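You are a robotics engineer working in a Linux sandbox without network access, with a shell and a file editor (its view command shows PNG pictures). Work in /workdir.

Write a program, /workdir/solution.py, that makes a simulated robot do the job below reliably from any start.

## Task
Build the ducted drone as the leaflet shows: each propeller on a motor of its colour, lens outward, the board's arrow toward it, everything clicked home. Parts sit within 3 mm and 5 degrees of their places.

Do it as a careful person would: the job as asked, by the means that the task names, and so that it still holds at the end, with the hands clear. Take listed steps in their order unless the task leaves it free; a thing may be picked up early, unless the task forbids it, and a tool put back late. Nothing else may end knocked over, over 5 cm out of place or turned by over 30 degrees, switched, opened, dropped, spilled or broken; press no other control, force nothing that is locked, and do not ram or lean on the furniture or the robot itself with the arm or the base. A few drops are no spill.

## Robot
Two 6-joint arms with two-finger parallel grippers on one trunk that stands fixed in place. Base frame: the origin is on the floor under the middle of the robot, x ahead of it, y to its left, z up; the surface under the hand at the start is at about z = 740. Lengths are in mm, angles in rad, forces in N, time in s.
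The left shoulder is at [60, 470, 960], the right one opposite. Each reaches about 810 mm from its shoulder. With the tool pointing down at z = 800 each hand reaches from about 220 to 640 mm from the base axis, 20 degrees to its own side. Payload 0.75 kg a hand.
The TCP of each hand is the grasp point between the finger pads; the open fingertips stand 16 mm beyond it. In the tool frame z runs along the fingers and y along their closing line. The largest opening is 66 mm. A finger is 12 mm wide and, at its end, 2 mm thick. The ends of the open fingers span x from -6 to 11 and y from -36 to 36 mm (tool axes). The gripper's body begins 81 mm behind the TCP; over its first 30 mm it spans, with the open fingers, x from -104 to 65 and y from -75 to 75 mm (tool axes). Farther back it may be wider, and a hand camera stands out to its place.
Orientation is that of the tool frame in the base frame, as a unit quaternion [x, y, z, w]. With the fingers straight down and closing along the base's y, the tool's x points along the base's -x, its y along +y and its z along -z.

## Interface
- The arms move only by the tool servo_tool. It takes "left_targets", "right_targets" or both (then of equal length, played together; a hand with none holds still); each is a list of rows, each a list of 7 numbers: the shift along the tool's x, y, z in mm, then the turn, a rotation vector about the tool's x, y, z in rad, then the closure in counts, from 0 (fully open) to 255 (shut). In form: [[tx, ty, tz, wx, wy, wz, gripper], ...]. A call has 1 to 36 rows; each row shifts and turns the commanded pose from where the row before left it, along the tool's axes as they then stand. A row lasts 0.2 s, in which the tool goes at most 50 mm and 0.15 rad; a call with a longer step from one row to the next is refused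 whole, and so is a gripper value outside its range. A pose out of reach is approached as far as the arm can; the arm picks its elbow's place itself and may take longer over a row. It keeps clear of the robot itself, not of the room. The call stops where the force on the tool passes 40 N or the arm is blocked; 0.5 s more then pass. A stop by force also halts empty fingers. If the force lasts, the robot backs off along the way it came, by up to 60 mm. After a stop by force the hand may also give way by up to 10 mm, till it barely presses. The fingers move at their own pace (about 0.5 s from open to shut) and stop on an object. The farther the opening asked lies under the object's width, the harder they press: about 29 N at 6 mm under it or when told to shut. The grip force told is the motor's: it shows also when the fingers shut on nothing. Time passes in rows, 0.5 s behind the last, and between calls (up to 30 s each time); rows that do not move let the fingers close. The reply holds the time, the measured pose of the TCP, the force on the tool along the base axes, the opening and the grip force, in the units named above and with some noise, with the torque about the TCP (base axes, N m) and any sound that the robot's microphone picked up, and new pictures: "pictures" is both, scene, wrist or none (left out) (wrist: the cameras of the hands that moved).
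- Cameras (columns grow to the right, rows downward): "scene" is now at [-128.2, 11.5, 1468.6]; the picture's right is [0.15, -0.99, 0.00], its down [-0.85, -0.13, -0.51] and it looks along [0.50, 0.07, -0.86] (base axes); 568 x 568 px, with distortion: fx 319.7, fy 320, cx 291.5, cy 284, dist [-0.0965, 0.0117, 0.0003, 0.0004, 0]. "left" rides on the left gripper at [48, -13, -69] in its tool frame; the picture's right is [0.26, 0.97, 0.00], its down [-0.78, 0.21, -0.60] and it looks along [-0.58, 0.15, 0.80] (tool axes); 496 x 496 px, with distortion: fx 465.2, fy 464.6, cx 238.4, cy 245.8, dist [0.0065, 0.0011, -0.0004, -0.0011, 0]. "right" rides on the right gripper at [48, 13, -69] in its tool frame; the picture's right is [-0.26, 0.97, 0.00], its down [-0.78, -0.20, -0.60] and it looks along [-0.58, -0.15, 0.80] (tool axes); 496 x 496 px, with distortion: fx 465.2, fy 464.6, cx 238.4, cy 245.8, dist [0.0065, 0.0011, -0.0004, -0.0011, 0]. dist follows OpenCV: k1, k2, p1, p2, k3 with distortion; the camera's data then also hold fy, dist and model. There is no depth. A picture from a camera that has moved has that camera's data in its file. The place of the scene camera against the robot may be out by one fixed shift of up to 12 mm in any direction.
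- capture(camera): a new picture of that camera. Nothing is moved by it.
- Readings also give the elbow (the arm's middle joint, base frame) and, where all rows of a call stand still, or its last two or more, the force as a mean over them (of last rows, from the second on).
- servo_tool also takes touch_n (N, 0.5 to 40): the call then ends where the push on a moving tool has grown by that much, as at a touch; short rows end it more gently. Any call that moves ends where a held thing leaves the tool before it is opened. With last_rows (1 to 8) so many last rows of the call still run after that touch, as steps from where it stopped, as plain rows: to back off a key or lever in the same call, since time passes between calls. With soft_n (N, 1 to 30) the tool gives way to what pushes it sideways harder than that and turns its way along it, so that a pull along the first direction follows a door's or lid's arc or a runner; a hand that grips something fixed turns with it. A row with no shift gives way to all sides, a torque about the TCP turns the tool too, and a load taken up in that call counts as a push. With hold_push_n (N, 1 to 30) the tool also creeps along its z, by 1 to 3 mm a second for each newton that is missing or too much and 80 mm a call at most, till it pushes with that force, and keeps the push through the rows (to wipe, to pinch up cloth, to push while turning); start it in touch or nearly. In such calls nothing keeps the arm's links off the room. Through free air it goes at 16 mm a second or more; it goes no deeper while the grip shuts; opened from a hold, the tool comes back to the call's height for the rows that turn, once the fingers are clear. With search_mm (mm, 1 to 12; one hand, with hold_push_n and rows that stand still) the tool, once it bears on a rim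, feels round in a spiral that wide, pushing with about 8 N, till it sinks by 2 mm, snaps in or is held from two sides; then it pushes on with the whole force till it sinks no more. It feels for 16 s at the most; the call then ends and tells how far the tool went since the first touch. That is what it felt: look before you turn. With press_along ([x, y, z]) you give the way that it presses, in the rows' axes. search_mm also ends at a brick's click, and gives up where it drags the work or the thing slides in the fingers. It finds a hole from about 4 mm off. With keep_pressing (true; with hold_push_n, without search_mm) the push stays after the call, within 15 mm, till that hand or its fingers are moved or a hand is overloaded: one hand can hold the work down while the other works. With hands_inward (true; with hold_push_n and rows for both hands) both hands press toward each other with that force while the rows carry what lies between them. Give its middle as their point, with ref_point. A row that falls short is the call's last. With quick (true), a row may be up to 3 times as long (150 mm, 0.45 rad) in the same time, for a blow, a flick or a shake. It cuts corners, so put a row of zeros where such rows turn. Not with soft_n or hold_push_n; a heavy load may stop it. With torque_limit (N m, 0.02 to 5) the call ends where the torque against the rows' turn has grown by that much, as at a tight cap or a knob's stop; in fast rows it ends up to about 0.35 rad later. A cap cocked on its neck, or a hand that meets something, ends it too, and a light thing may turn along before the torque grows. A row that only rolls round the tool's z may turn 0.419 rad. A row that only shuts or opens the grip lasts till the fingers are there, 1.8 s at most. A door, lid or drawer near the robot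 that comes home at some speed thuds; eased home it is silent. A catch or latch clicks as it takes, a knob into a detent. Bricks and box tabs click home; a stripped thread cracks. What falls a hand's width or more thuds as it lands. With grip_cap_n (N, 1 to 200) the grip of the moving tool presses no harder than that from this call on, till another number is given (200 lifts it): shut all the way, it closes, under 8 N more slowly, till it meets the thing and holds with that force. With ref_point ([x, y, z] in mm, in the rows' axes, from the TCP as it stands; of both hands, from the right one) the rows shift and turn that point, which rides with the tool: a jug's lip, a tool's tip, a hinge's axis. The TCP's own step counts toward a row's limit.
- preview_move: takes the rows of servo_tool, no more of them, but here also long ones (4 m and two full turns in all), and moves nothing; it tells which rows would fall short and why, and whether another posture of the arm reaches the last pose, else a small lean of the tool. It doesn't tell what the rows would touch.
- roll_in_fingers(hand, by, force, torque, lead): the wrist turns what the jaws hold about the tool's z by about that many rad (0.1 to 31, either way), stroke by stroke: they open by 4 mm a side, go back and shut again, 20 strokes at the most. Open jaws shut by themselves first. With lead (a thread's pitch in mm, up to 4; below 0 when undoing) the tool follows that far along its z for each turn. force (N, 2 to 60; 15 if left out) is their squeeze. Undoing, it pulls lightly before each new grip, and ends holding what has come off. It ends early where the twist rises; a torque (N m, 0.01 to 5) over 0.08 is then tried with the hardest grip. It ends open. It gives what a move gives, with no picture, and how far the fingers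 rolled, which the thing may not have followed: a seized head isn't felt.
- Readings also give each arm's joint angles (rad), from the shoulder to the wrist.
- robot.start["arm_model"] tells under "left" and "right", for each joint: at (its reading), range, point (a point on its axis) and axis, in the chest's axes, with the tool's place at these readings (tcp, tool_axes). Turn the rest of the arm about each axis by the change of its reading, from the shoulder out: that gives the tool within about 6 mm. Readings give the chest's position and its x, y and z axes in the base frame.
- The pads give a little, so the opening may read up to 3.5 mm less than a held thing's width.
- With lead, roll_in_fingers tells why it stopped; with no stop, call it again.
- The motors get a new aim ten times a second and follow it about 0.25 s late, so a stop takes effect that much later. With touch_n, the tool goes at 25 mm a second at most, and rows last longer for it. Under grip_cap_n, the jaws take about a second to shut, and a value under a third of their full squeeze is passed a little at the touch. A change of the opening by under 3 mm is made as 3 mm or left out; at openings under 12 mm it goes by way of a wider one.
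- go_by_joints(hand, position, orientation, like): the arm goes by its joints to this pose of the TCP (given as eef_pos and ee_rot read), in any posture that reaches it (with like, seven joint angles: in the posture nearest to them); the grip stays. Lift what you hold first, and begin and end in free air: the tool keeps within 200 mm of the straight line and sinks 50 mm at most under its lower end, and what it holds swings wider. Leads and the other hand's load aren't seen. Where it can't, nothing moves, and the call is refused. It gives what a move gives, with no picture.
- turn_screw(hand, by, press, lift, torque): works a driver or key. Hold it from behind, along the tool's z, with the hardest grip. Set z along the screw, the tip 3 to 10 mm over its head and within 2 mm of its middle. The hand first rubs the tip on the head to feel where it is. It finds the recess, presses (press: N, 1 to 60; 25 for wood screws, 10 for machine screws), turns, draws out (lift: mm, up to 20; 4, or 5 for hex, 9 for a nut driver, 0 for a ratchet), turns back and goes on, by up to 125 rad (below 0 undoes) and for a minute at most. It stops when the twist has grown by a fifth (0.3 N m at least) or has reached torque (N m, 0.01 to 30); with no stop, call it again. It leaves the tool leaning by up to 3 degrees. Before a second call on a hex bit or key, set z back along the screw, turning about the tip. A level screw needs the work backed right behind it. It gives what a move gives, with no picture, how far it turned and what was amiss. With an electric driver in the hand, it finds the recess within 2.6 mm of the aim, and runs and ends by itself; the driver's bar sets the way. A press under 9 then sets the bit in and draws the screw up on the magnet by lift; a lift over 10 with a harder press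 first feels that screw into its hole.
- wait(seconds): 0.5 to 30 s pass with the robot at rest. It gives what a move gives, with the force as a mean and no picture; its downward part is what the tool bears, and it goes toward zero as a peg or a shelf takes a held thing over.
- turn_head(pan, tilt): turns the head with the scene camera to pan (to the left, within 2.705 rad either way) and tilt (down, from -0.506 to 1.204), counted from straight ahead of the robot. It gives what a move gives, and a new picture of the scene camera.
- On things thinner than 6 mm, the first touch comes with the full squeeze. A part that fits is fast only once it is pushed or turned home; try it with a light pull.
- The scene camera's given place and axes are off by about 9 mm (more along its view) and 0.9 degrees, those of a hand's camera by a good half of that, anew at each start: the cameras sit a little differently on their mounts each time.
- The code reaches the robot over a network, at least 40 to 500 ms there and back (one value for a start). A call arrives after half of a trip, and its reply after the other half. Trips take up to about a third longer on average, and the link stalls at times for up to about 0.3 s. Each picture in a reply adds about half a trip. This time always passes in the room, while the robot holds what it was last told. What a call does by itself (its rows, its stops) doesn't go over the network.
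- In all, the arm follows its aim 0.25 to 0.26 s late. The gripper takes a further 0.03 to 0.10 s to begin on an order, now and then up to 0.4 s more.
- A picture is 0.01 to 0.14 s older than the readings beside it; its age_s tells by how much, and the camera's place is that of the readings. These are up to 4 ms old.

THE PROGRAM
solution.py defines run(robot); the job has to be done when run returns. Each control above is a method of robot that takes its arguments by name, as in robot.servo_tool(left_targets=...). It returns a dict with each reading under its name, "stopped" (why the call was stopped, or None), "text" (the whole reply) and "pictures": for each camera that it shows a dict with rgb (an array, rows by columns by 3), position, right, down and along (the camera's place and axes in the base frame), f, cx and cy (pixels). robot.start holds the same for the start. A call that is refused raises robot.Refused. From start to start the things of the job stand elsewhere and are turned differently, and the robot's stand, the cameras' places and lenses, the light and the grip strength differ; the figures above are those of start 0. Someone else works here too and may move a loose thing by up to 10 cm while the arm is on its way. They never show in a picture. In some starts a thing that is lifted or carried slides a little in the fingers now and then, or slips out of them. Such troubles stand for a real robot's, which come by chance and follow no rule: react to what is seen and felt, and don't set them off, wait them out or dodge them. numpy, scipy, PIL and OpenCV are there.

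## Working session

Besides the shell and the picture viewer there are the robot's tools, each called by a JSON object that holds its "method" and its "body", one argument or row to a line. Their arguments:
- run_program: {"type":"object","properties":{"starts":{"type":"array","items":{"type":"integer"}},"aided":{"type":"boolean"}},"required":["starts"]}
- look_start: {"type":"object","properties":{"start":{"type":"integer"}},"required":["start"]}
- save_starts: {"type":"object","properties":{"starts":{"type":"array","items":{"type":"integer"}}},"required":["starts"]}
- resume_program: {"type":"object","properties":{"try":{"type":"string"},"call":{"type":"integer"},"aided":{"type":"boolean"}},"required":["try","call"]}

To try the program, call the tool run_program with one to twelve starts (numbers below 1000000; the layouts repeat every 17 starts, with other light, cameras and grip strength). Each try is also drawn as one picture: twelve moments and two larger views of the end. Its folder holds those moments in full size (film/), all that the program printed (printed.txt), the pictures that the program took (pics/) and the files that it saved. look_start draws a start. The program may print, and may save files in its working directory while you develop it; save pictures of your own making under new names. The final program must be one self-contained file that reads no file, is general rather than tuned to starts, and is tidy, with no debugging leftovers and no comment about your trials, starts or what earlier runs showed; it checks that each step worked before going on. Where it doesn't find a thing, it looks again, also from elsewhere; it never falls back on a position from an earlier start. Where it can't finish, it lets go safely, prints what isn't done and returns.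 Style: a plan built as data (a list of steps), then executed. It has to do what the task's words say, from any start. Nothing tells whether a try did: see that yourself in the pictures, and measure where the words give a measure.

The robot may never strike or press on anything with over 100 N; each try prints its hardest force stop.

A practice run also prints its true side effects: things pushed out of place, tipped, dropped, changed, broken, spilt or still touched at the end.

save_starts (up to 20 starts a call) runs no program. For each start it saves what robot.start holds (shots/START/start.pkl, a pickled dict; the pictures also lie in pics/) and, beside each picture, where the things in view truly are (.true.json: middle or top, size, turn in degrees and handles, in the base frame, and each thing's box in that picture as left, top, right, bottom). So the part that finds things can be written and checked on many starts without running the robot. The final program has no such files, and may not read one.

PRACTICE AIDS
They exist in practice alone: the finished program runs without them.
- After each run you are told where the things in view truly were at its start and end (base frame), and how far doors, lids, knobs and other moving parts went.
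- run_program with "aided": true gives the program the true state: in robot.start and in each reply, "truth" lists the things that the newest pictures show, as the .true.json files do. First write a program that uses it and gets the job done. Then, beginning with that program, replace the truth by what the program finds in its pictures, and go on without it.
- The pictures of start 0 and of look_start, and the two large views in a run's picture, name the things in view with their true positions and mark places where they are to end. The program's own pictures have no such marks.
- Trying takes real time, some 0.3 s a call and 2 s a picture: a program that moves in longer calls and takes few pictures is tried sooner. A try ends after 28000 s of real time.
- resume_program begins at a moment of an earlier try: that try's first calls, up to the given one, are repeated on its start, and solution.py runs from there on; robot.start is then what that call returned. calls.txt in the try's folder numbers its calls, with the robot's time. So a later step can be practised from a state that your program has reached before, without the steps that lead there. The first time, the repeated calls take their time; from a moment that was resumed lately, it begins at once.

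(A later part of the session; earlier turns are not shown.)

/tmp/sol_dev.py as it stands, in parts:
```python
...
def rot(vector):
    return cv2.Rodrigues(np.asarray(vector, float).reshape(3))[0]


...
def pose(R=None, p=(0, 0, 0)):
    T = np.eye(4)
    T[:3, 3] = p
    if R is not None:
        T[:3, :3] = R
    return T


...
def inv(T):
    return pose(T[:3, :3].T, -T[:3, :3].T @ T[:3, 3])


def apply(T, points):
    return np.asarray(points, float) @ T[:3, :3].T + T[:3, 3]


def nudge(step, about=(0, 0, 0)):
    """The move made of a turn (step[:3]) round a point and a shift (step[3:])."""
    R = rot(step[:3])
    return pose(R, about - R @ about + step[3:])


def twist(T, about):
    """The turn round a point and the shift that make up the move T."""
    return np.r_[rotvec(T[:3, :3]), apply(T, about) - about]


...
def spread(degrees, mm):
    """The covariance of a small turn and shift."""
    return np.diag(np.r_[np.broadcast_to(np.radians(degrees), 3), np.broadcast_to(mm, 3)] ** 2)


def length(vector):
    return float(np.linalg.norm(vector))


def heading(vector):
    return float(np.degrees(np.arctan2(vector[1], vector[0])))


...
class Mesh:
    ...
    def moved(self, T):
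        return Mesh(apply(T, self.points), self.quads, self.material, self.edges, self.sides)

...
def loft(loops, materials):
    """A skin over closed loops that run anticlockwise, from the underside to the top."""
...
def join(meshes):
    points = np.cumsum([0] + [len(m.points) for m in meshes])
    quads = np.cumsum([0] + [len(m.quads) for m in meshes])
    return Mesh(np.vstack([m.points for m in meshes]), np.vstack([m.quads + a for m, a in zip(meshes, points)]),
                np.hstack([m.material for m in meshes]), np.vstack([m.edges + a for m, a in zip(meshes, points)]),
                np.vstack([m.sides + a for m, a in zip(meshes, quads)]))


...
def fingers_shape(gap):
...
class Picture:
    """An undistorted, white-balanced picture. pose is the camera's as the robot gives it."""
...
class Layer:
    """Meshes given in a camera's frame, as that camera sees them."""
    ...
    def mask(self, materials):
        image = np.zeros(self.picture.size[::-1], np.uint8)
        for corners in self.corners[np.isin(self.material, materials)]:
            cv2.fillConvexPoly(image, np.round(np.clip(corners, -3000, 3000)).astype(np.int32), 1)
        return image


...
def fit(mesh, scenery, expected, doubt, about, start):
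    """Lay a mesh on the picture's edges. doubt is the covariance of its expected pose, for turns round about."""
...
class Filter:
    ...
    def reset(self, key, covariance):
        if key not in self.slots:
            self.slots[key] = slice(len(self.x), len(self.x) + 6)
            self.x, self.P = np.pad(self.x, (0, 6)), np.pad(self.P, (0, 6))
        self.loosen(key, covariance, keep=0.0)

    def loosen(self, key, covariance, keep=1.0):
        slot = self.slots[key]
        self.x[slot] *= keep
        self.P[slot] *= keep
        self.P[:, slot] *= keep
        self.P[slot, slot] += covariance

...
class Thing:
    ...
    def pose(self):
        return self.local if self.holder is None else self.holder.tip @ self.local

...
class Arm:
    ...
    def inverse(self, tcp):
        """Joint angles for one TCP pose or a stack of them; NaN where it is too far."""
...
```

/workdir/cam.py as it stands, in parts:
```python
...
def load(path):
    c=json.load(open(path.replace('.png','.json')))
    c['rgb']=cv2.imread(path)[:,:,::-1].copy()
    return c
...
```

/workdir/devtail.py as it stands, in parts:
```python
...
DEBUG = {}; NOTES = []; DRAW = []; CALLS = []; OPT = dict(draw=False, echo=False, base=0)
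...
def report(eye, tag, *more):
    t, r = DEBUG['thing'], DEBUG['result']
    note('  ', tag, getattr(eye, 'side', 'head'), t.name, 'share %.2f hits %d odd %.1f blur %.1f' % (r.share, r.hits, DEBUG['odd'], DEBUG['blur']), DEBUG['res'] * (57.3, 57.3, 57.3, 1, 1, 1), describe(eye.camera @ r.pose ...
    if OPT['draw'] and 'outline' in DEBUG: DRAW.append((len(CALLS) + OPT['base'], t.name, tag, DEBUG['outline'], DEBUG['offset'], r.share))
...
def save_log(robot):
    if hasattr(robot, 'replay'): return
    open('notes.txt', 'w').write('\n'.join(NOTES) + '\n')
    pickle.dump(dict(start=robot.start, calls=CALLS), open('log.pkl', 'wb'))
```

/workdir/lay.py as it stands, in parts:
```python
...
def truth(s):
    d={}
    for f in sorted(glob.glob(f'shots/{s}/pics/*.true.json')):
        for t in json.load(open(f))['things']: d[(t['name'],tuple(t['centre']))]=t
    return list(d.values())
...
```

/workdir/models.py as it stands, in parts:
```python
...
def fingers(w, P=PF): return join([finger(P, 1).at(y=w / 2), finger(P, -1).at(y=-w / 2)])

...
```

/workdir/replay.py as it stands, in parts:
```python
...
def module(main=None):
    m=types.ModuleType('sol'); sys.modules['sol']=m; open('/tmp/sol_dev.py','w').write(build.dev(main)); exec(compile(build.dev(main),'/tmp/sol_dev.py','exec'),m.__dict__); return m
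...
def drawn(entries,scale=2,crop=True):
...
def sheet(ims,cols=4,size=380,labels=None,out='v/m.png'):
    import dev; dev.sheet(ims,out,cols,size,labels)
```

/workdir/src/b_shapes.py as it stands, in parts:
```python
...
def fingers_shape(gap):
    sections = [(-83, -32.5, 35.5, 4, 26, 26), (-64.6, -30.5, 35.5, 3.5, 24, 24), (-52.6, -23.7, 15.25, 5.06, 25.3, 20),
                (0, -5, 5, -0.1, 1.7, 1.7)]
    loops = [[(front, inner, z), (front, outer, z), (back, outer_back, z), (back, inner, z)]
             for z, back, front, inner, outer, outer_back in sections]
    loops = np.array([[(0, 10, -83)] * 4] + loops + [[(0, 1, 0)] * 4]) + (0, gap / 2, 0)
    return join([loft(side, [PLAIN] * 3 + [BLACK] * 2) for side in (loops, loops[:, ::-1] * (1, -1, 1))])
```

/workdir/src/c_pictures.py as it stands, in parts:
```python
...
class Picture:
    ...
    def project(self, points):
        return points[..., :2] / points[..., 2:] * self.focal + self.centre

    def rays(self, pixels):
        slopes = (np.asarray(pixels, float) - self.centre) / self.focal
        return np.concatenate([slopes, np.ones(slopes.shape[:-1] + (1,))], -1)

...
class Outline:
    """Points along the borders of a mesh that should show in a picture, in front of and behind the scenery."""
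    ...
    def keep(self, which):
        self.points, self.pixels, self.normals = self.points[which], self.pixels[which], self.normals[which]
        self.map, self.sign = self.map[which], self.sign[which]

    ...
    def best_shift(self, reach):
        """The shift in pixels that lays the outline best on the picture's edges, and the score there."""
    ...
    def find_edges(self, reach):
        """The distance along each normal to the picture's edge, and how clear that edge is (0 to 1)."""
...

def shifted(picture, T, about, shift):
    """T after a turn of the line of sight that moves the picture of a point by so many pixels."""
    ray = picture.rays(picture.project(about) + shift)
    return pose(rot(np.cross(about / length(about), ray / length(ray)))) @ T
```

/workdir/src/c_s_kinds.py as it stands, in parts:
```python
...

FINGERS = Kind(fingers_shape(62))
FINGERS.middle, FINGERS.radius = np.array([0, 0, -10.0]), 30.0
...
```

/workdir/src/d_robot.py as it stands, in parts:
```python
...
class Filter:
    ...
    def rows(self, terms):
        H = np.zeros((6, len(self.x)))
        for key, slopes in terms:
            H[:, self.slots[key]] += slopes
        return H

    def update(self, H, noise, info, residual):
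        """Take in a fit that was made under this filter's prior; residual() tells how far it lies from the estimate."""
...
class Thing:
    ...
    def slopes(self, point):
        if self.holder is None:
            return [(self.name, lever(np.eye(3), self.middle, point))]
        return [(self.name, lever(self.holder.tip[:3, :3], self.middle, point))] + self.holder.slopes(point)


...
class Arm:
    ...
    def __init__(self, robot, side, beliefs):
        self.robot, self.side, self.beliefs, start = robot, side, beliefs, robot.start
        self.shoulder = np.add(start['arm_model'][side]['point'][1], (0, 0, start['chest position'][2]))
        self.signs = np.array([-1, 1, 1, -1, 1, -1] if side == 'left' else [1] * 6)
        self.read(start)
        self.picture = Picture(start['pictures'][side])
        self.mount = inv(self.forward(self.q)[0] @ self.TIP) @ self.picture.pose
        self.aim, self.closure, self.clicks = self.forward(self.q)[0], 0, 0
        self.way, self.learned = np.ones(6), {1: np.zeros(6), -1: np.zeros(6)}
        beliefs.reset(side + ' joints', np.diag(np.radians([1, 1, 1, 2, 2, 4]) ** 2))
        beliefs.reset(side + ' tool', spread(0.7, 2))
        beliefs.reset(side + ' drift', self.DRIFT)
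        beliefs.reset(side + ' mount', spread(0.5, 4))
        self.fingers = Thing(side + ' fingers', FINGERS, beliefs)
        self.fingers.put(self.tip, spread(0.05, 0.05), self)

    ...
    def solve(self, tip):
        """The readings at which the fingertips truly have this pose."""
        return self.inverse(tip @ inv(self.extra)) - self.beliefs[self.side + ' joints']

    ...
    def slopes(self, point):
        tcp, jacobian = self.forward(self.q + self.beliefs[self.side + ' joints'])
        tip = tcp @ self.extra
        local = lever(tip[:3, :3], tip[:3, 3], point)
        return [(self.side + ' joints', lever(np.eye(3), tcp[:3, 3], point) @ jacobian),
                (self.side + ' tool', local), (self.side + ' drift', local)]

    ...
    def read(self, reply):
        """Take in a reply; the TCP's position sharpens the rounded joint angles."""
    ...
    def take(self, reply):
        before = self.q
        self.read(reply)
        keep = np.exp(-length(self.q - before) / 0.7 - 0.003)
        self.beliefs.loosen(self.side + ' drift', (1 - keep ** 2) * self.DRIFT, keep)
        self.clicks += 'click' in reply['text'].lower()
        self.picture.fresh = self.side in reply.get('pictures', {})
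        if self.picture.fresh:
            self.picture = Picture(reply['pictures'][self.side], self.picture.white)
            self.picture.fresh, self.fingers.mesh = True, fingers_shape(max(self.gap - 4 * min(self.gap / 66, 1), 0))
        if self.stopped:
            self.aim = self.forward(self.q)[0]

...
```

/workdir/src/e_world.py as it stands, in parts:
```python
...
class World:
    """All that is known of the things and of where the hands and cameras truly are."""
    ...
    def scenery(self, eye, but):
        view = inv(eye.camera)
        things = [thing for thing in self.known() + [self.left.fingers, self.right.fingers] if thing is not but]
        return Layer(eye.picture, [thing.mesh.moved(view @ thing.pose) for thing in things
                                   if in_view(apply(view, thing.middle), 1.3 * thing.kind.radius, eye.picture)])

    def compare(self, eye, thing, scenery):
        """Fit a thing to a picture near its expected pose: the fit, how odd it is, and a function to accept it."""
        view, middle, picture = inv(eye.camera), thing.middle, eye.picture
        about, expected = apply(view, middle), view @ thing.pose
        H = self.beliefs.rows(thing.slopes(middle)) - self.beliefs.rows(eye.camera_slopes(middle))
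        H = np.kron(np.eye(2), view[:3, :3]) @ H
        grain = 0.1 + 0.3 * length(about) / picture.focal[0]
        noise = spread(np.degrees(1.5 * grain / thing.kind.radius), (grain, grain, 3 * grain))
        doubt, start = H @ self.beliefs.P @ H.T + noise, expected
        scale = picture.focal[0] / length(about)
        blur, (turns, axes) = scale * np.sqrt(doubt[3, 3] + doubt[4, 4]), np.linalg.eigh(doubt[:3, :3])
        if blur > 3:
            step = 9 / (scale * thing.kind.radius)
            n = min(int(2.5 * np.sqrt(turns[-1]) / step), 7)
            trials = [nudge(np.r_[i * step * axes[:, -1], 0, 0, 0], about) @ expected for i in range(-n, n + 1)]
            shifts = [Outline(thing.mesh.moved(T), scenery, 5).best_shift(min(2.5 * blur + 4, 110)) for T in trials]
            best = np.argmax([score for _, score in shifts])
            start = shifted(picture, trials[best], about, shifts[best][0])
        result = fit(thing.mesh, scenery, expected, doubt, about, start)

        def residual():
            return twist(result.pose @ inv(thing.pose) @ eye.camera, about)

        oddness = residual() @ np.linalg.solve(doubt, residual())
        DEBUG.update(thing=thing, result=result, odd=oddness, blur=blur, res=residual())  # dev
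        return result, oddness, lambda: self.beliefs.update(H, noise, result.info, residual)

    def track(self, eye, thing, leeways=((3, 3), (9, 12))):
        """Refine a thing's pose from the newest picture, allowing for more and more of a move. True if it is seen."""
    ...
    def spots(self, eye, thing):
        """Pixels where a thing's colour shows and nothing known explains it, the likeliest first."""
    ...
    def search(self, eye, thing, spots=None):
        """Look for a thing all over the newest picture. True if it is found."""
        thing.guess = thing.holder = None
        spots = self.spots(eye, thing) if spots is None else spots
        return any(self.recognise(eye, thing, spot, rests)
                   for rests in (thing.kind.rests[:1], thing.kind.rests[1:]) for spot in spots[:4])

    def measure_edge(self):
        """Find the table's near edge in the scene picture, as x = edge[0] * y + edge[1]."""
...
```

```bash
cd /workdir; sed -i "s/if hasattr(robot, 'replay'): return/if type(robot).__name__ == 'Replay': return/" devtail.py; cat > off.py <<'E'
import replay,pickle,glob,numpy as np,cam,lay,time
S=replay.module()
def setup(s):
    class R: start=pickle.load(open(f'shots/{s}/start.pkl','rb'))
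    w=S.World(R); F=sorted(glob.glob(f'runs/007_start{s}/pics/*.png'))[3:]
    w.head.picture=S.Picture(cam.load(F[0])); w.beliefs.reset('head',S.spread(0.8,10))
    return w,F
def show(w,f,gap=66):
    arm=w.left if 'left' in f else w.right; p=S.Picture(cam.load(f),arm.picture.white); arm.picture=p; q=arm.q
    arm.q=arm.inverse(p.pose@S.inv(arm.mount)@S.inv(arm.TIP)); keep=np.exp(-S.length(arm.q-q)/0.7-0.003); w.beliefs.loosen(arm.side+' drift',(1-keep**2)*arm.DRIFT,keep)
    arm.fingers.mesh=S.fingers_shape(max(gap-4*min(gap/66,1),0)); return arm
def err(s,t):
    key=t.name.rstrip(' 1234'); T=[u for u in lay.truth(s) if u['name'].endswith(key)]
    if not T: return 'no truth'
    c=S.apply(t.pose,t.kind.middle); u=min(T,key=lambda u:np.linalg.norm(c-u['centre'])); P=t.pose
    yaw=S.heading(P[:3,0] if abs(P[2,2])>.7 else P[:3,2]); per=t.kind.period or 1
    dy=(yaw-(u['yaw']-(0 if 'prop' in key else 90))+per/2)%per-per/2
    return '%s %s %.0f'%(t.name,np.round(c-u['centre']).astype(int),dy)
E
python - <<'E'
from off import *
w,F=setup(4)
replay.sheet([cam.load(f)['rgb'] for f in F[:3]+F[8:]],cols=5,size=330)
E
```

```text
(no output)
```

View /workdir/v/m.png

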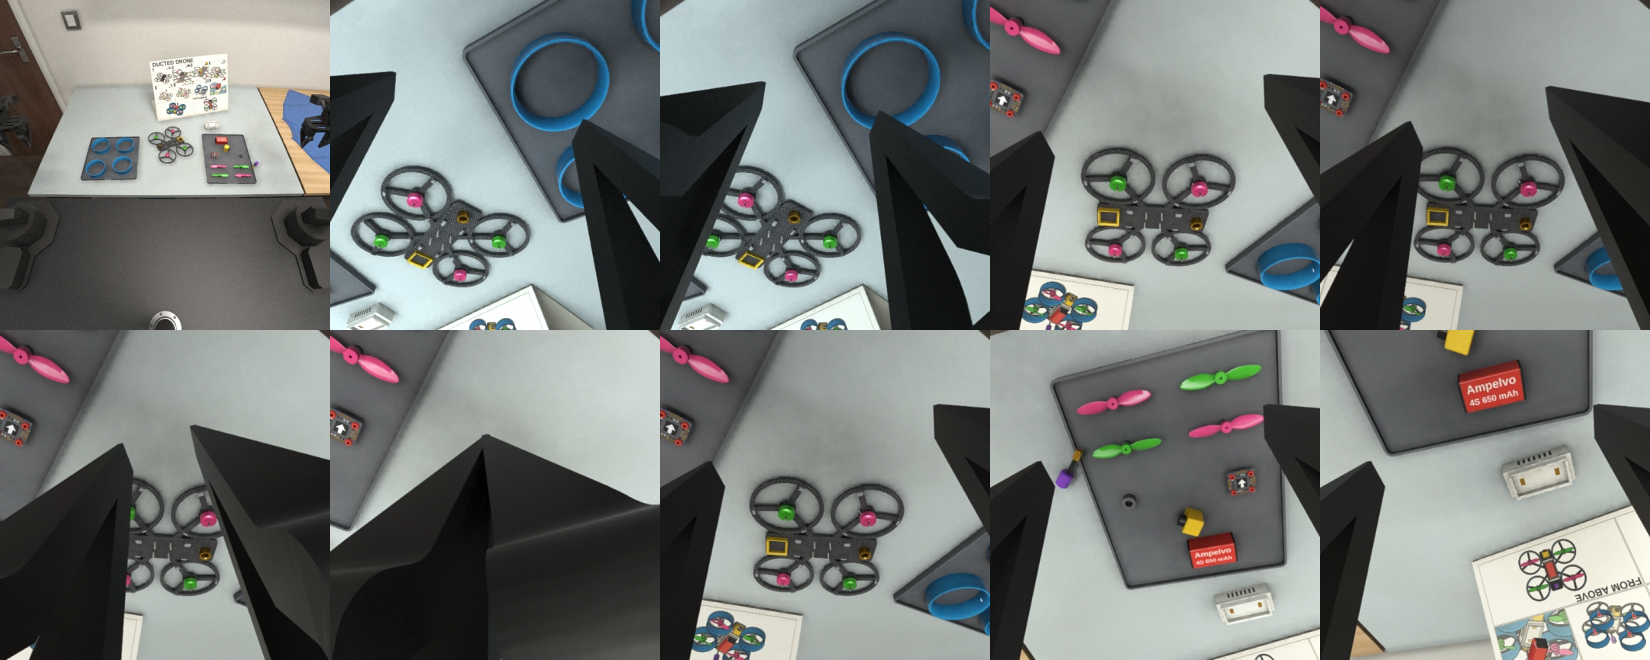

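```bash
cd /workdir; cat > old/f1.py <<'E'
from off import *
import json
from scipy.optimize import least_squares
# finger silhouettes at several openings: joint fit of shape, gap law and per-hand mount
def shape(P,gap):
    x0,x1,xa,xb,yi,yo,yo2,t0=P
    sec=[(-83,-32.5,35.5,4,26,26),(-64.6,-30.5,35.5,3.5,24,24),(-52.6,xa,xb,yi,yo,yo2),(0,-x0,x0,0,t0,t0)]
    loops=[[(f,i,z),(f,o,z),(b,ob,z),(b,i,z)] for z,b,f,i,o,ob in sec]
    loops=np.array([[(0,10,-83)]*4]+loops+[[(0,1,0)]*4])+(0,gap/2,0)
    return S.join([S.loft(s,[S.PLAIN]*3+[S.BLACK]*2) for s in (loops,loops[:,::-1]*(1,-1,1))])
data=[]
for s in (1,3,4,8,10,13,15,16):
    w,F=setup(s)
    for fs in (F[1:6],F[8:13]):
        for f,g in zip(fs,(66,40,20,0,66)):
            arm=show(w,f,g); r=w.track(arm,arm.fingers,()); R=S.DEBUG['result']
            data.append((s,arm.side,g,R.pose[:3,3].copy(),R.share,R.hits,S.DEBUG['odd'],r))
        print(s,arm.side,' '.join('%d:%.2f/%d/%.0f'%(d[2],d[4],d[5],d[6]) for d in data[-5:]),w.beliefs[arm.side+' mount']*(57.3,57.3,57.3,1,1,1))
        # gap scan with a loose pose
        if s in (4,13):
          for f,g in zip(fs[:4],(66,40,20,0)):
            arm=show(w,f,g); sc=S.Layer(arm.picture,[]); E=S.inv(arm.camera)@arm.tip; about=E[:3,3]; o=[]
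            for d in (-6,-4,-2,0,2):
                if g+d<-2: continue
                r=S.fit(shape((5,5,-23.7,15.25,5.16,25.3,20,1.8),g+d),sc,E,S.spread(1,5),about,E); o.append('%d:%.0f %s'%(g+d,r.merit,np.round((S.inv(E)@r.pose)[:3,3],1)))
            print('    ',' | '.join(o))
E
python old/f1.py
```

```text
1 left 66:0.92/176/3 40:0.88/257/1 20:0.72/288/4 0:0.44/116/4 66:0.88/169/1 [-0.    0.58 -0.18  2.63 -1.51  4.35]
1 right 66:0.46/104/1 40:0.85/248/8 20:0.65/274/4 0:0.45/125/4 66:0.84/179/2 [-0.04 -0.17  0.34  3.08 -0.68 10.78]
3 left 66:0.92/183/3 40:0.91/267/1 20:0.69/284/4 0:0.47/122/5 66:0.90/178/1 [-0.04  0.26 -0.13 -0.32  0.29  7.06]
3 right 66:0.89/179/3 40:0.88/251/1 20:0.83/287/4 0:0.46/130/6 66:0.87/176/1 [ 0.28  0.2   0.15 -0.95 -2.15  5.65]
4 left 66:0.84/166/8 40:0.87/252/20 20:0.81/276/42 0:0.33/92/20 66:0.84/166/5 [ 0.15 -1.04  0.62  2.97  2.56 -0.59]
     60:83 [ 1.2 -0.5 -3.1] | 62:84 [-0.2 -0.3  0.3] | 64:86 [-1.7 -0.   3.8] | 66:87 [-3.1  0.2  7.2] | 68:32 [ 0.2  2.9 -3.4]
     34:125 [ 2.   1.6 -3.4] | 36:130 [ 1.8  0.3 -4. ] | 38:126 [-0.6  0.8  1.8] | 40:123 [-3.1  1.3  7.6] | 42:97 [-5.5  1.8 13.3]
     14:59 [  6.4  -0.4 -13. ] | 16:99 [  7.7  -0.2 -17.5] | 18:136 [ 2.4  0.9 -5. ] | 20:106 [-2.9  2.   7.6] | 22:92 [-8.1  3.1 19.8]
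     -2:0 [-2.   2.4  6.2] | 0:16 [  6.4   0.3 -14.2] | 2:-86 [ 0.6  2.1 -2.2]
4 right 66:0.50/110/1 40:0.65/188/6 20:0.43/148/2 0:0.22/64/3 66:0.54/107/9 [ 0.14  0.55 -0.33 -2.8   1.22  4.65]
     60:22 [ 1.3  1.3 -2.5] | 62:25 [-0.1  1.2  0.9] | 64:101 [ 1.4 -1.2 -4.1] | 66:112 [ 0.1 -1.5 -1.2] | 68:100 [-1.2 -1.9  1.7]
     34:60 [ 2.9  1.2 -6.2] | 36:66 [ 0.6  0.7 -1. ] | 38:136 [ 2.3 -1.  -6.3] | 40:154 [-0.  -1.5 -1.1] | 42:130 [ 0.4  0.5 -3.6]
     14:-26 [ 2.8  1.5 -3.7] | 16:72 [  5.5   0.8 -13. ] | 18:97 [  7.3   0.8 -18.3] | 20:142 [ 2.5 -0.  -7.7] | 22:128 [-2.2 -1.1  2.7]
     -2:32 [-0.  -1.5 -1.4] | 0:23 [-1.2 -1.9 -0.1] | 2:-38 [-1.2 -2.3 -1.7]
8 left 66:0.58/124/2 40:0.56/158/3 20:0.49/127/5 0:0.49/127/5 66:0.57/122/0 [0.06 0.07 0.16 0.64 5.3  1.83]
8 right 66:0.94/198/3 40:0.88/255/1 20:0.67/278/5 0:0.46/125/6 66:0.93/198/3 [-0.17 -0.22  0.14  0.95 -2.23  6.31]
10 left 66:0.29/59/9 40:0.60/173/15 20:0.46/124/7 0:0.46/124/7 66:0.18/38/2 [ 0.12 -0.71  0.67  1.93  8.38  3.27]
10 right 66:0.59/128/5 40:0.62/177/16 20:0.46/123/2 0:0.00/0/0 66:0.59/128/3 [ 0.09  0.69 -0.35 -3.08  4.54  0.27]
13 left 66:0.46/99/3 40:0.64/187/9 20:0.52/220/23 0:0.29/79/4 66:0.51/107/16 [-0.06 -0.64  0.56 -2.93  2.74  5.65]
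     60:18 [ 0.9 -2.  -1.4] | 62:22 [ 1.7 -0.4 -4.2] | 64:100 [ 2.   1.  -5.8] | 66:115 [ 0.9  1.5 -3.1] | 68:103 [-0.2  2.  -0.4]
     34:60 [ 1.5 -1.7 -3.1] | 36:63 [-0.4 -0.9  1.7] | 38:70 [ 1.2  0.4 -3.4] | 40:131 [ 2.5 -0.6 -8.4] | 42:141 [ 0.6  0.1 -3.6]
     14:-38 [ 2.1 -1.7 -5.4] | 16:-13 [ 1.4 -0.8 -3. ] | 18:31 [ 1.1  0.3 -3.2] | 20:107 [ 1.1  1.2 -3.9] | 22:66 [-0.4  0.6 -1.5]
     -2:34 [ 0.2  1.7 -1.9] | 0:33 [-0.7  2.3 -0.9] | 2:1 [ 0.9  2.6 -6.6]
13 right 66:0.91/211/2 40:0.91/249/0 20:0.90/157/0 0:0.90/157/0 66:0.93/213/0 [-0.34  0.15  0.32  1.7   2.14  0.77]
     60:104 [ 1.3  0.4 -3. ] | 62:109 [-0.2 -0.1  0.5] | 64:117 [-1.6 -0.6  4.1] | 66:82 [-0.8  2.2  0.2] | 68:85 [-2.2  1.9  3.5]
     34:132 [  4.3   1.4 -10.2] | 36:132 [ 1.8  0.6 -4.3] | 38:130 [-0.7 -0.2  1.7] | 40:129 [-1.   1.2  1.1] | 42:124 [-3.3  0.5  6.6]
     14:34 [ 0.4 -1.4 -0.2] | 16:83 [-2.3 -2.4  5.4] | 18:83 [-2.3 -1.4  5.5] | 20:90 [-3.3 -1.   7.9] | 22:64 [-5.5 -1.4 13.3]
     -2:0 [0. 0. 0.] | 0:0 [0. 0. 0.] | 2:0 [0. 0. 0.]
15 left 66:0.63/131/8 40:0.62/177/10 20:0.55/217/19 0:0.59/158/39 66:0.64/127/0 [ 0.07  0.73 -0.16 -3.96 -2.    8.02]
15 right 66:0.93/223/2 40:0.87/230/1 20:0.90/128/0 0:0.90/128/0 66:0.94/226/0 [ 0.29  0.09 -0.05  4.89 -0.7   0.24]
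16 left 66:0.66/142/4 40:0.63/172/10 20:0.88/143/18 0:0.88/143/18 66:0.64/136/2 [ 0.15  0.89 -0.46 -2.56 -0.27  1.37]
16 right 66:0.49/107/1 40:0.50/141/0 20:0.62/158/1 0:0.30/13/0 66:0.61/119/30 [ 0.22 -0.15  0.11 -1.55 -1.37  2.83]
```

```bash
cd /workdir; python - <<'E'
from off import *
ims=[]
for s,a in ((13,8),(13,1),(10,8)):
    w,F=setup(s); ims+=[cam.load(f)['rgb'] for f in F[a:a+5]]
replay.sheet(ims,cols=5,size=260)
E
cat runs/007_start13/calls.txt | tr '\n' ';'
```

```text
1 2.1 s go_by_joints;2 3.9 s go_by_joints;3 5.2 s turn_head;4 8.9 s servo_tool;5 10.5 s servo_tool;6 12.2 s servo_tool;7 13.9 s servo_tool;8 15.8 s servo_tool;9 18.4 s servo_tool;10 20.9 s servo_tool;11 24.0 s servo_tool;12 27.5 s servo_tool;13 29.2 s servo_tool;14 30.8 s servo_tool;15 32.6 s servo_tool;16 34.5 s servo_tool;17 37.1 s servo_tool;18 39.6 s servo_tool;19 42.6 s servo_tool;
```

View /workdir/v/m.png

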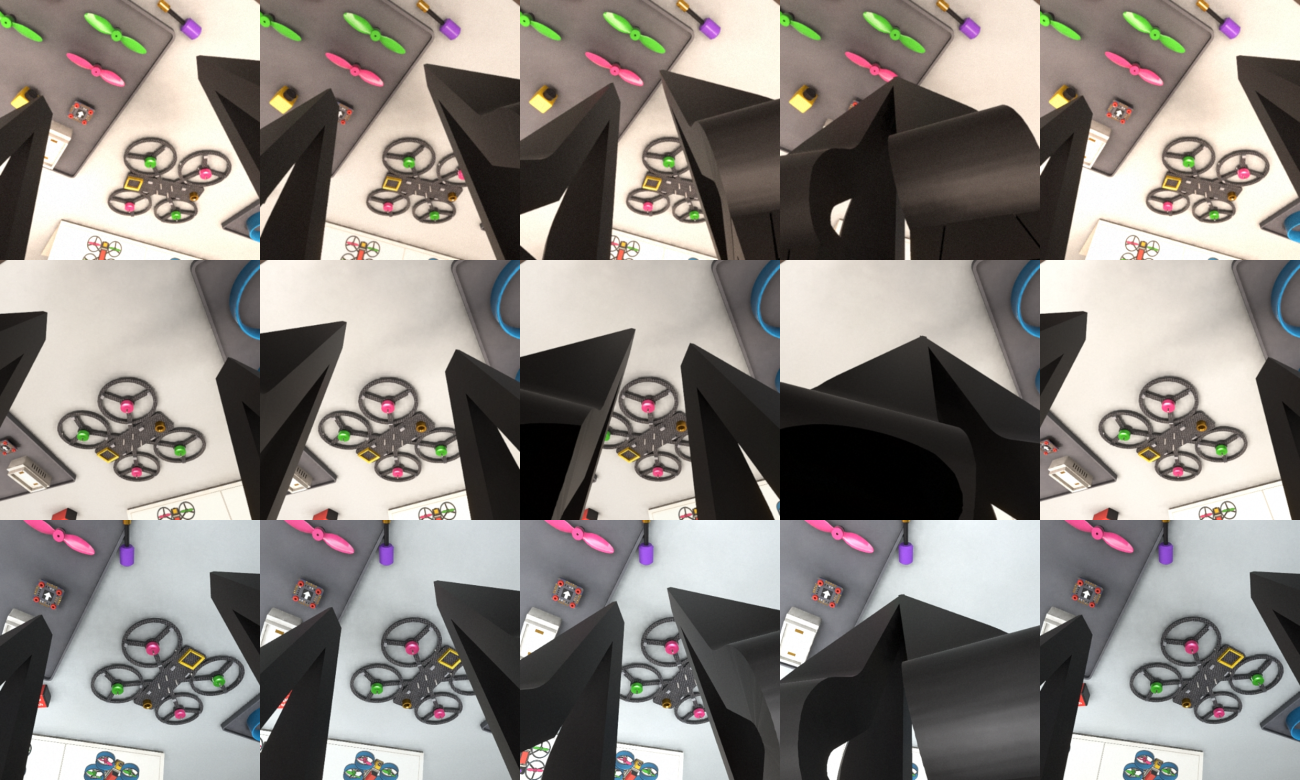

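```bash
cd /workdir; python - <<'E'
import re
s=open('src/e_world.py').read()
a=s.index("        doubt, start = H @"); b=s.index("        def residual():")
s=s[:a]+'''        doubt = H @ self.beliefs.P @ H.T + noise
        result = fit(thing.mesh, scenery, expected, doubt, about, first_guess(thing.mesh, scenery, expected, doubt, about))

'''+s[b:]
s=s.replace("odd=oddness, blur=blur,","odd=oddness,")
open('src/e_world.py','w').write(s)
s=open('src/c_pictures.py').read()
a=s.index("def shifted(")
s=s[:a]+'''def first_guess(mesh, scenery, expected, doubt, about):
    """A pose near enough for a fit: the best of all shifts in the picture and of the two likeliest other changes."""
    outline, picture = Outline(mesh.moved(expected), scenery, 5), scenery.picture
    if len(outline) < 6:
        return expected
    root = np.linalg.cholesky(doubt)
    moves = outline.slopes(about) @ root
    shifts = np.linalg.solve(outline.normals.T @ outline.normals + 0.02 * len(outline) * np.eye(2), outline.normals.T @ moves)
    _, sizes, modes = np.linalg.svd((moves - outline.normals @ shifts) / np.sqrt(len(outline)), full_matrices=False)
    blur = length(shifts)
    if blur < 3 and sizes[0] < 2:
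        return expected
    ranges = [np.arange(-n, n + 1) * 4.5 / size for size in sizes[:2] for n in [min(int(0.5 * size + 0.3), 5)]]
    trials = [nudge(root @ (np.array(amounts) @ modes[:2]), about) @ expected
              for amounts in itertools.product(*ranges) if length(amounts) < 3.2]
    found = [Outline(mesh.moved(T), scenery, 5).best_shift(min(2.5 * blur + 5, 110)) for T in trials]
    best = np.argmax([score for _, score in found])
    ray = picture.rays(picture.project(about) + found[best][0])
    DEBUG.update(blur=blur, trials=len(trials))  # dev
    return pose(rot(np.cross(about / length(about), ray / length(ray)))) @ trials[best]


'''
open('src/c_pictures.py','w').write(s)
s=open('devtail.py').read()
s=s.replace("blur %.1f' % (r.share, r.hits, DEBUG['odd'], DEBUG['blur'])","blur %.0f/%d' % (r.share, r.hits, DEBUG['odd'], DEBUG.pop('blur', 0), DEBUG.pop('trials', 0))")
open('devtail.py','w').write(s)
s=open('src/d_robot.py').read()
s=s.replace("beliefs.reset(side + ' mount', spread(0.5, 4))","beliefs.reset(side + ' mount', spread(0.4, (3, 3, 6)))")
open('src/d_robot.py','w').write(s)
E
cat > old/f2.py <<'E'
from off import *
from scipy.optimize import least_squares
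import scipy.sparse as sp
def shape(P,g):
    gap={66:P[7],40:P[8],20:P[9],0:P[10]}[g]; x0,xa,xb,yi,yo,yo2,t0=P[:7]
    sec=[(-52.6,xa,xb,yi,yo,yo2),(0,-x0,x0,0,t0,t0)]
    loops=[[(f,i,z),(f,o,z),(b,ob,z),(b,i,z)] for z,b,f,i,o,ob in sec]
    loops=np.array([[(0,10,-52.6)]*4]+loops+[[(0,1,0)]*4])+(0,gap/2,0)
    return S.join([S.loft(s,[S.PLAIN]+[S.BLACK]*2) for s in (loops,loops[:,::-1]*(1,-1,1))])
P=np.array([5,-23.7,15.25,5.16,25.3,20,1.8,62,37.6,18.8,0.]); G=[]
for s in (1,3,4,8,10,13,15,16):
    w,F=setup(s)
    for fs in (F[1:6],F[8:13]):
        arm=show(w,fs[0],66); E=S.inv(arm.camera)@arm.tip; w.track(arm,arm.fingers,()); r=S.DEBUG['result']
        G.append(dict(s=s,side=arm.side,E=E,T=r.pose,sh=r.share,pics=[(g,S.Picture(cam.load(f),arm.picture.white)) for f,g in zip(fs[:4],(66,40,20,0))]))
print([round(g['sh'],2) for g in G]); n=len(P)
for reach in (8,8,6,5,4,3,3):
    M={g:shape(P,g) for g in (66,40,20,0)}; rows=[]
    for k,grp in enumerate(G):
        for g,p in grp['pics']:
            o=S.Outline(M[g].moved(grp['T']),S.Layer(p,[]),4); loc=S.apply(S.inv(grp['T']),o.points); o.keep(loc[:,2]>-35); loc=S.apply(S.inv(grp['T']),o.points)
            off,cl=o.find_edges(reach); sl=o.slopes(grp['T'][:3,3])
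            # parameter slopes: nearest mesh edge
            a,b=M[g].points[M[g].edges].transpose(1,0,2); d=b-a; t=np.clip(((loc[:,None]-a)*d).sum(2)/((d*d).sum(1)+1e-9),0,1); e=np.linalg.norm(a+t[...,None]*d-loc[:,None],axis=2).argmin(1); t=t[np.arange(len(e)),e][:,None]
            J=[]
            for j in range(n):
                dV=(shape(P+0.01*np.eye(n)[j],g).points-M[g].points)/0.01; Ee=M[g].edges[e]; J.append((((1-t)*dV[Ee[:,0]]+t*dV[Ee[:,1]])@grp['T'][:3,:3].T*sl[:,3:]).sum(1))
            rows.append((k,g,np.c_[np.array(J).T,sl],off,cl))
    N=n+6*len(G); x=np.zeros(N); tr=np.linalg.inv(S.spread(.4,(3,3,6)))
    for sc in np.geomspace(reach,1,5):
        H=np.eye(N)*1e-3; b=np.zeros(N); med={}
        for k,g,J,off,cl in rows:
            idx=np.r_[0:n,n+6*k:n+6*k+6]; r=off-J@x[idx]; wt=.3*cl/(1+(r/sc)**2)**2; H[np.ix_(idx,idx)]+=J.T@(wt[:,None]*J); b[idx]+=J.T@(wt*off); med[k,g]=(abs(r)<1).mean()
        for k,grp in enumerate(G):
            i=slice(n+6*k,n+6*k+6); H[i,i]+=tr; b[i]-=tr@S.twist(grp['T']@S.inv(grp['E']),grp['T'][:3,3])
        H[8,8]+=1e4;H[7,7]+=1e4;H[7,8]-=1e4;H[8,7]-=1e4; c=26.0-(P[7]-P[8]); b[7]+=1e4*c; b[8]-=1e4*c
        x=np.linalg.solve(H,b)
    P=P+x[:n]
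    for k,grp in enumerate(G): grp['T']=S.nudge(x[n+6*k:n+6*k+6],grp['T'][:3,3])@grp['T']
    print(P)
for k,grp in enumerate(G): print(grp['s'],grp['side'],np.array([med[k,g] for g in (66,40,20,0)]),S.twist(S.inv(grp['E'])@grp['T'],np.zeros(3))*(57,57,57,1,1,1))
print(np.mean([(S.inv(g['E'])@g['T'])[:3,3] for g in G],0))
E
python old/f2.py
```

```text
[0.91, 0.87, 0.93, 0.89, 0.95, 0.87, 0.87, 0.94, 0.52, 0.88, 0.92, 0.91, 0.91, 0.93, 0.9, 0.89]
[  5.02 -23.82  15.25   5.25  25.53  20.     1.78  65.86  39.86  19.86  -2.34]
[  5.   -23.69  15.21   5.19  25.52  20.     1.71  65.87  39.87  19.86  -2.48]
[  5.   -23.68  15.22   5.18  25.5   20.     1.71  65.87  39.87  19.87  -2.48]
[  5.   -23.68  15.21   5.19  25.52  20.     1.71  65.87  39.87  19.86  -2.48]
[  5.   -23.68  15.22   5.19  25.51  20.     1.71  65.87  39.87  19.86  -2.48]
[  5.   -23.68  15.21   5.19  25.51  20.     1.72  65.87  39.87  19.86  -2.49]
[  5.   -23.68  15.21   5.19  25.51  20.     1.71  65.87  39.87  19.86  -2.48]
1 left [0.98 0.94 0.9  0.7 ] [ 0.42  0.    0.52 -2.74 -3.14  2.71]
1 right [0.94 0.95 0.88 0.92] [-0.    0.07 -0.51  3.63 -2.31 -1.97]
3 left [0.99 0.99 0.96 0.95] [ 0.16  0.05  0.25  1.37 -0.43  1.5 ]
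3 right [0.97 0.95 0.96 0.91] [ 0.41 -0.24  0.08 -2.15  0.12  1.01]
4 left [0.99 0.94 0.94 0.87] [-0.17 -0.17 -0.2  -4.46  1.86 16.77]
4 right [1.   0.98 0.95 0.94] [ 0.02 -0.1  -0.31  3.08  1.37 -4.45]
8 left [0.99 0.98 0.92 0.94] [ 0.22 -0.27  0.05  0.56 -1.63 -2.36]
8 right [1.   0.95 0.89 0.99] [-0.23  0.21 -0.27 -0.69 -0.89  0.67]
10 left [0.96 0.96 0.9  1.  ] [ 0.12 -0.02  0.05 11.2  -1.02 -7.97]
10 right [1.   0.97 0.92 0.9 ] [ 0.17  0.09 -0.07  3.15  0.73  0.88]
13 left [0.99 1.   0.9  1.  ] [ 0.31  0.19 -0.14  7.46  3.59 -6.08]
13 right [0.97 0.96 0.88 0.91] [ 0.25  0.46 -0.22  0.15 -2.23  8.3 ]
15 left [1.   0.98 0.94 1.  ] [ 0.3   0.01 -0.34  2.28  0.97 -5.59]
15 right [0.99 0.95 0.98 0.97] [ 0.05 -0.32  0.1  -2.65 -6.26  6.21]
16 left [0.97 0.93 0.85 0.91] [ 0.05  0.01 -0.25 -0.59 -0.09  0.32]
16 right [0.97 0.93 0.96 0.99] [ 0.01 -0.24 -0.51  1.64  3.12 -6.79]
[ 1.33 -0.39  0.2 ]
```

```bash
cd /workdir; python - <<'E'
s=open('src/d_robot.py').read()
s=s.replace("spread(0.4, (3, 3, 6))","spread(0.35, (3.5, 3.5, 8))").replace("fingers_shape(max(self.gap - 4 * min(self.gap / 66, 1), 0))","fingers_shape(self.gap)")
open('src/d_robot.py','w').write(s)
s=open('src/b_shapes.py').read()
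s=s.replace("(-52.6, -23.7, 15.25, 5.06, 25.3, 20),\n                (0, -5, 5, -0.1, 1.7, 1.7)]","(-52.6, -23.7, 15.2, 5.1, 25.4, 20),\n                (0, -5, 5, -0.07, 1.65, 1.65)]")
open('src/b_shapes.py','w').write(s)
s=open('src/c_s_kinds.py').read().replace("fingers_shape(62)","fingers_shape(66)"); open('src/c_s_kinds.py','w').write(s)
s=open('off.py').read().replace("max(gap-4*min(gap/66,1),0)","gap"); open('off.py','w').write(s)
E
python - <<'E'
from off import *
import cv2
ims=[]
for s,a in ((4,1),(13,8)):
    w,F=setup(s)
    for f,g in zip(F[a:a+4],(66,40,20,-2.4)):
        arm=show(w,f,g); ok=w.track(arm,arm.fingers,()); print(S.NOTES[-1][:70])
        L=w.scenery(arm,None); im=np.clip(255*(arm.picture.rgb/255)**.6,0,255).astype(np.uint8)
        for mats,c in (([S.PLAIN,S.BLACK],(255,0,0)),([S.BLACK],(0,255,0))):
            cv2.drawContours(im,cv2.findContours(L.mask(mats),cv2.RETR_LIST,cv2.CHAIN_APPROX_NONE)[0],-1,c,1)
        ims.append(im)
replay.sheet(ims,cols=4,size=380)
E
```

```text
  0    track left left fingers share 1.00 hits 213 odd 7.6 blur 32/25 
  0    track left left fingers share 0.93 hits 228 odd 0.6 blur 0/0 [-
  0    track left left fingers share 0.93 hits 177 odd 0.2 blur 0/0 [-
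  0    track left left fingers share 0.93 hits 177 odd 0.2 blur 0/0 [-
  0    track right right fingers share 0.97 hits 219 odd 3.9 blur 31/2
  0    track right right fingers share 0.96 hits 240 odd 0.4 blur 0/0 
  0    track right right fingers share 0.97 hits 155 odd 0.3 blur 0/0 
  0    track right right fingers share 0.97 hits 155 odd 0.3 blur 0/0 
```

View /workdir/v/m.png

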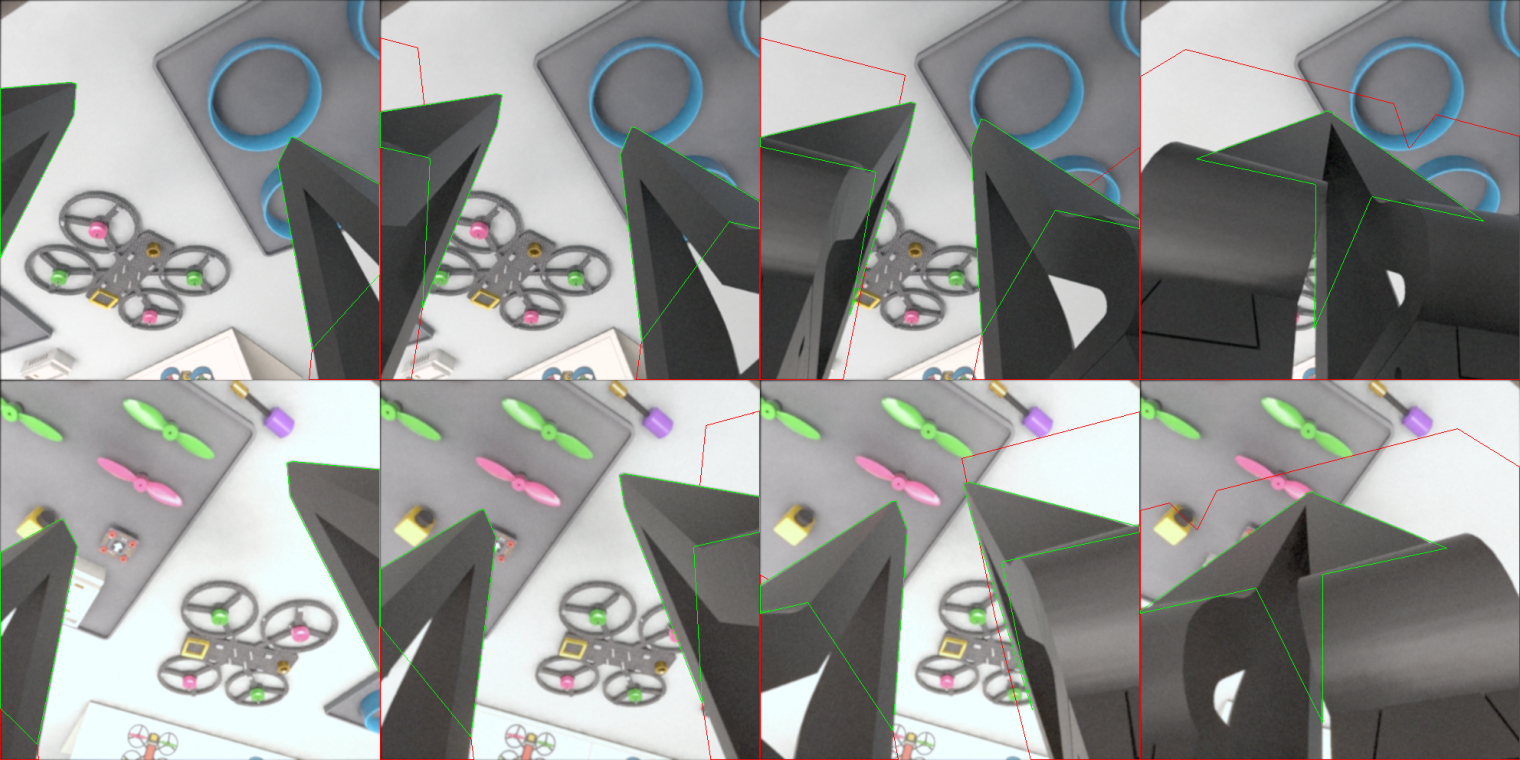

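```bash
cd /workdir; python - <<'E'
s=open('src/b_shapes.py').read()
s=s.replace("[(-83, -32.5, 35.5, 4, 26, 26), (-64.6, -30.5, 35.5, 3.5, 24, 24),","[(-76, -32, 24, 4.5, 30, 30), (-63, -30, 24.3, 4.5, 30, 30),").replace("(0, 10, -83)","(0, 10, -76)")
open('src/b_shapes.py','w').write(s)
E
cat > old/s1.py <<'E'
from off import *
import sys
S.OPT['draw']=True
for s in map(int,sys.argv[1:]):
    w,F=setup(s); t0=time.time(); o=[]; H=w.head
    for n in ('parts tray','duct tray','chassis','duct 1','duct 2','duct 3','duct 4'):
        t=w.things[n]; ok=w.search(H,t); o.append(err(s,t)+' %.2f'%S.DEBUG['result'].share if ok else n+' MISSING')
    w.measure_edge(); print(s,'%.1fs'%(time.time()-t0),' | '.join(o),np.array(w.edge))
    o=[]
    for n in ('battery','flight board','nose camera','canopy','antenna','pink propeller 1','green propeller 1'):
        t=w.things[n]; sp=w.spots(H,t); T=[u['centre'][:2] for u in lay.truth(s) if u['name'].endswith(n.rstrip(' 1'))]
        o.append(n[:6]+' '+''.join('X' if min(np.linalg.norm(p[:2]-c) for c in T)<40 else '.' for p in sp))
    print('   ',' | '.join(o))
E
python old/s1.py 1 3 4 8 10 13 15 16
```

```text
1 2.3s parts tray [13 -9  0] -1 0.99 | duct tray [15 -6  1] -0 1.00 | chassis [ 18 -13   0] -1 1.00 | duct 1 [ 21 -12   0] 0 1.00 | duct 2 [ 22 -12   0] -0 1.00 | duct 3 [ 22 -12   0] -0 0.97 | duct 4 [ 22 -12   0] 0 0.93 [  0.01 234.17]
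    batter X.. | flight ...X | nose c X..... | canopy .....X | antenn X | pink p XX | green  XX.
3 3.9s parts tray [-36 542   0] 72 0.66 | duct tray [-27 -46   1] -2 0.62 | chassis MISSING | duct 1 [-32 -46   0] -0 0.85 | duct 2 [-41 -49   0] -0 0.90 | duct 3 [-27  60   0] 0 0.90 | duct 4 [-30 -53   0] 0 0.89 [  0.03 258.12]
    batter ...... | flight ...... | nose c ...... | canopy ...... | antenn .. | pink p ...... | green  ......
4 2.8s parts tray [13 21  0] 1 1.00 | duct tray [12 17  1] 1 1.00 | chassis [19 21  0] 0 0.96 | duct 1 [14 22  0] 0 0.95 | duct 2 [16 21  0] 0 0.97 | duct 3 [12 21  0] 0 0.98 | duct 4 [14 21  0] 0 1.00 [ -0.01 250.62]
    batter X.. | flight .X. | nose c X..... | canopy X..... | antenn X. | pink p XX. | green  XX.
8 2.7s parts tray [-48 584   0] -86 0.68 | duct tray [-34  -2   1] 0 0.62 | chassis [-44  11   0] -180 0.64 | duct 1 [-44 -11   0] -0 0.98 | duct 2 [-45  -6   0] 0 0.98 | duct 3 [-38  -8   0] 0 0.95 | duct 4 [-38  -4   0] -0 0.98 [  0.   208.75]
    batter ...... | flight ...... | nose c ...... | canopy ...... | antenn ... | pink p XX.... | green  XX....
10 2.4s parts tray [-4  5  0] -0 0.97 | duct tray [ 5 12  1] 1 1.00 | chassis [ 8 13  0] -0 0.95 | duct 1 [ 5 18  0] 0 0.97 | duct 2 [ 7 16  0] -0 0.97 | duct 3 [ 5 16  0] 0 1.00 | duct 4 [ 6 15  0] 0 1.00 [  0.   221.25]
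    batter X... | flight ..X. | nose c X..... | canopy X..... | antenn X | pink p XX.. | green  XX..
13 2.6s parts tray [ 6 -3  0] 0 0.99 | duct tray [1 2 1] 1 1.00 | chassis [10  3  0] 1 0.96 | duct 1 [5 3 0] 0 0.97 | duct 2 [2 5 0] 0 0.92 | duct 3 [2 3 0] 0 0.98 | duct 4 [3 3 0] -0 1.00 [ -0.01 241.25]
    batter X... | flight ..X.. | nose c X..... | canopy X..... | antenn X | pink p XX. | green  XX..
15 2.4s parts tray [8 5 0] 0 1.00 | no truth 1.00 | chassis [19  8  0] -1 1.00 | duct 1 [17 12  0] 0 0.97 | duct 2 [20 14  0] 0 0.94 | duct 3 [16 13  0] 0 1.00 | duct 4 [16 15  0] 0 0.95 [  0.01 248.02]
    batter X. | flight ..X | nose c X..... | canopy X..... | antenn X | pink p XX. | green  XX
16 2.5s parts tray [16 55  0] 2 0.99 | duct tray [11 58  1] 1 0.96 | chassis [20 60  0] 1 0.97 | duct 1 [ 19 -55   0] -0 1.00 | duct 2 [14 59  0] -0 1.00 | duct 3 [13 65  0] -0 0.97 | duct 4 [10 59  0] 0 0.98 [ -0.02 237.5 ]
    batter .... | flight ..... | nose c ...... | canopy ...... | antenn .. | pink p .... | green  ....
```

```bash
cd /workdir; python - <<'E'
from off import *
S.OPT['draw']=True; E=[]
for s in (16,3):
    w,F=setup(s); H=w.head
    for n in ('parts tray','chassis'):
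        t=w.things[n]; sp=w.spots(H,t); print(np.array(sp)[:,:2].ravel()); ok=w.search(H,t); print(S.NOTES[-1]); E.append(S.DRAW[-1])
w,F=setup(4)
ims=replay.drawn(E[:3])+[cam.load(F[13])['rgb'][:300,:300]]
replay.sheet(ims,cols=4,size=420)
E
```

```text
[ 405.   380.   440.  -160.   460.   102.5  150.  -525.   777.5  295.   552.5 -607.5]
  0    recognise head parts tray share 0.99 hits 95 odd 16.3 blur 7/3 [-0.66 13.48 17.55 39.89 19.83 -2.27] (399.3 -143.5 730.3) yaw 0.4 tilt 1.0 [52, 6, 52, 49, 53]
[ 255.  -232.5  415.   165.   522.5  145.   727.5  342.5  487.5 -117.5  387.5 -462.5]
  0    recognise head chassis share 0.91 hits 39 odd 0.2 blur 3/3 [ 0.01 -1.26 -1.47 -0.95  1.52 -2.28] (473.2 152.7 740.9) yaw 173.4 tilt 0.1 [17, -6, 10, 11]
[ 492.5  345.   512.5 -227.5  542.5   35.   150.    52.5  150.  -450.   150.   617.5]
  0    recognise head parts tray share 0.66 hits 79 odd 15.8 blur 9/3 [  1.42   3.03   5.23 -32.84 -10.6  -38.28] (447.7 354.4 777.3) yaw 84.0 tilt 1.5 [10, 22, 15, 10, 9]
[ 480.  -142.5  517.5  -35.   492.5   65.   422.5 -150.   715.  -177.5  755.    20. ]
  0    recognise head chassis share 0.71 hits 37 odd 0.3 blur 3/3 [-0.19  1.51  2.35  0.04  1.66  0.8 ] (514.9 12.8 738.4) yaw -72.0 tilt 0.2 [8, 6, -12, 6]
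```

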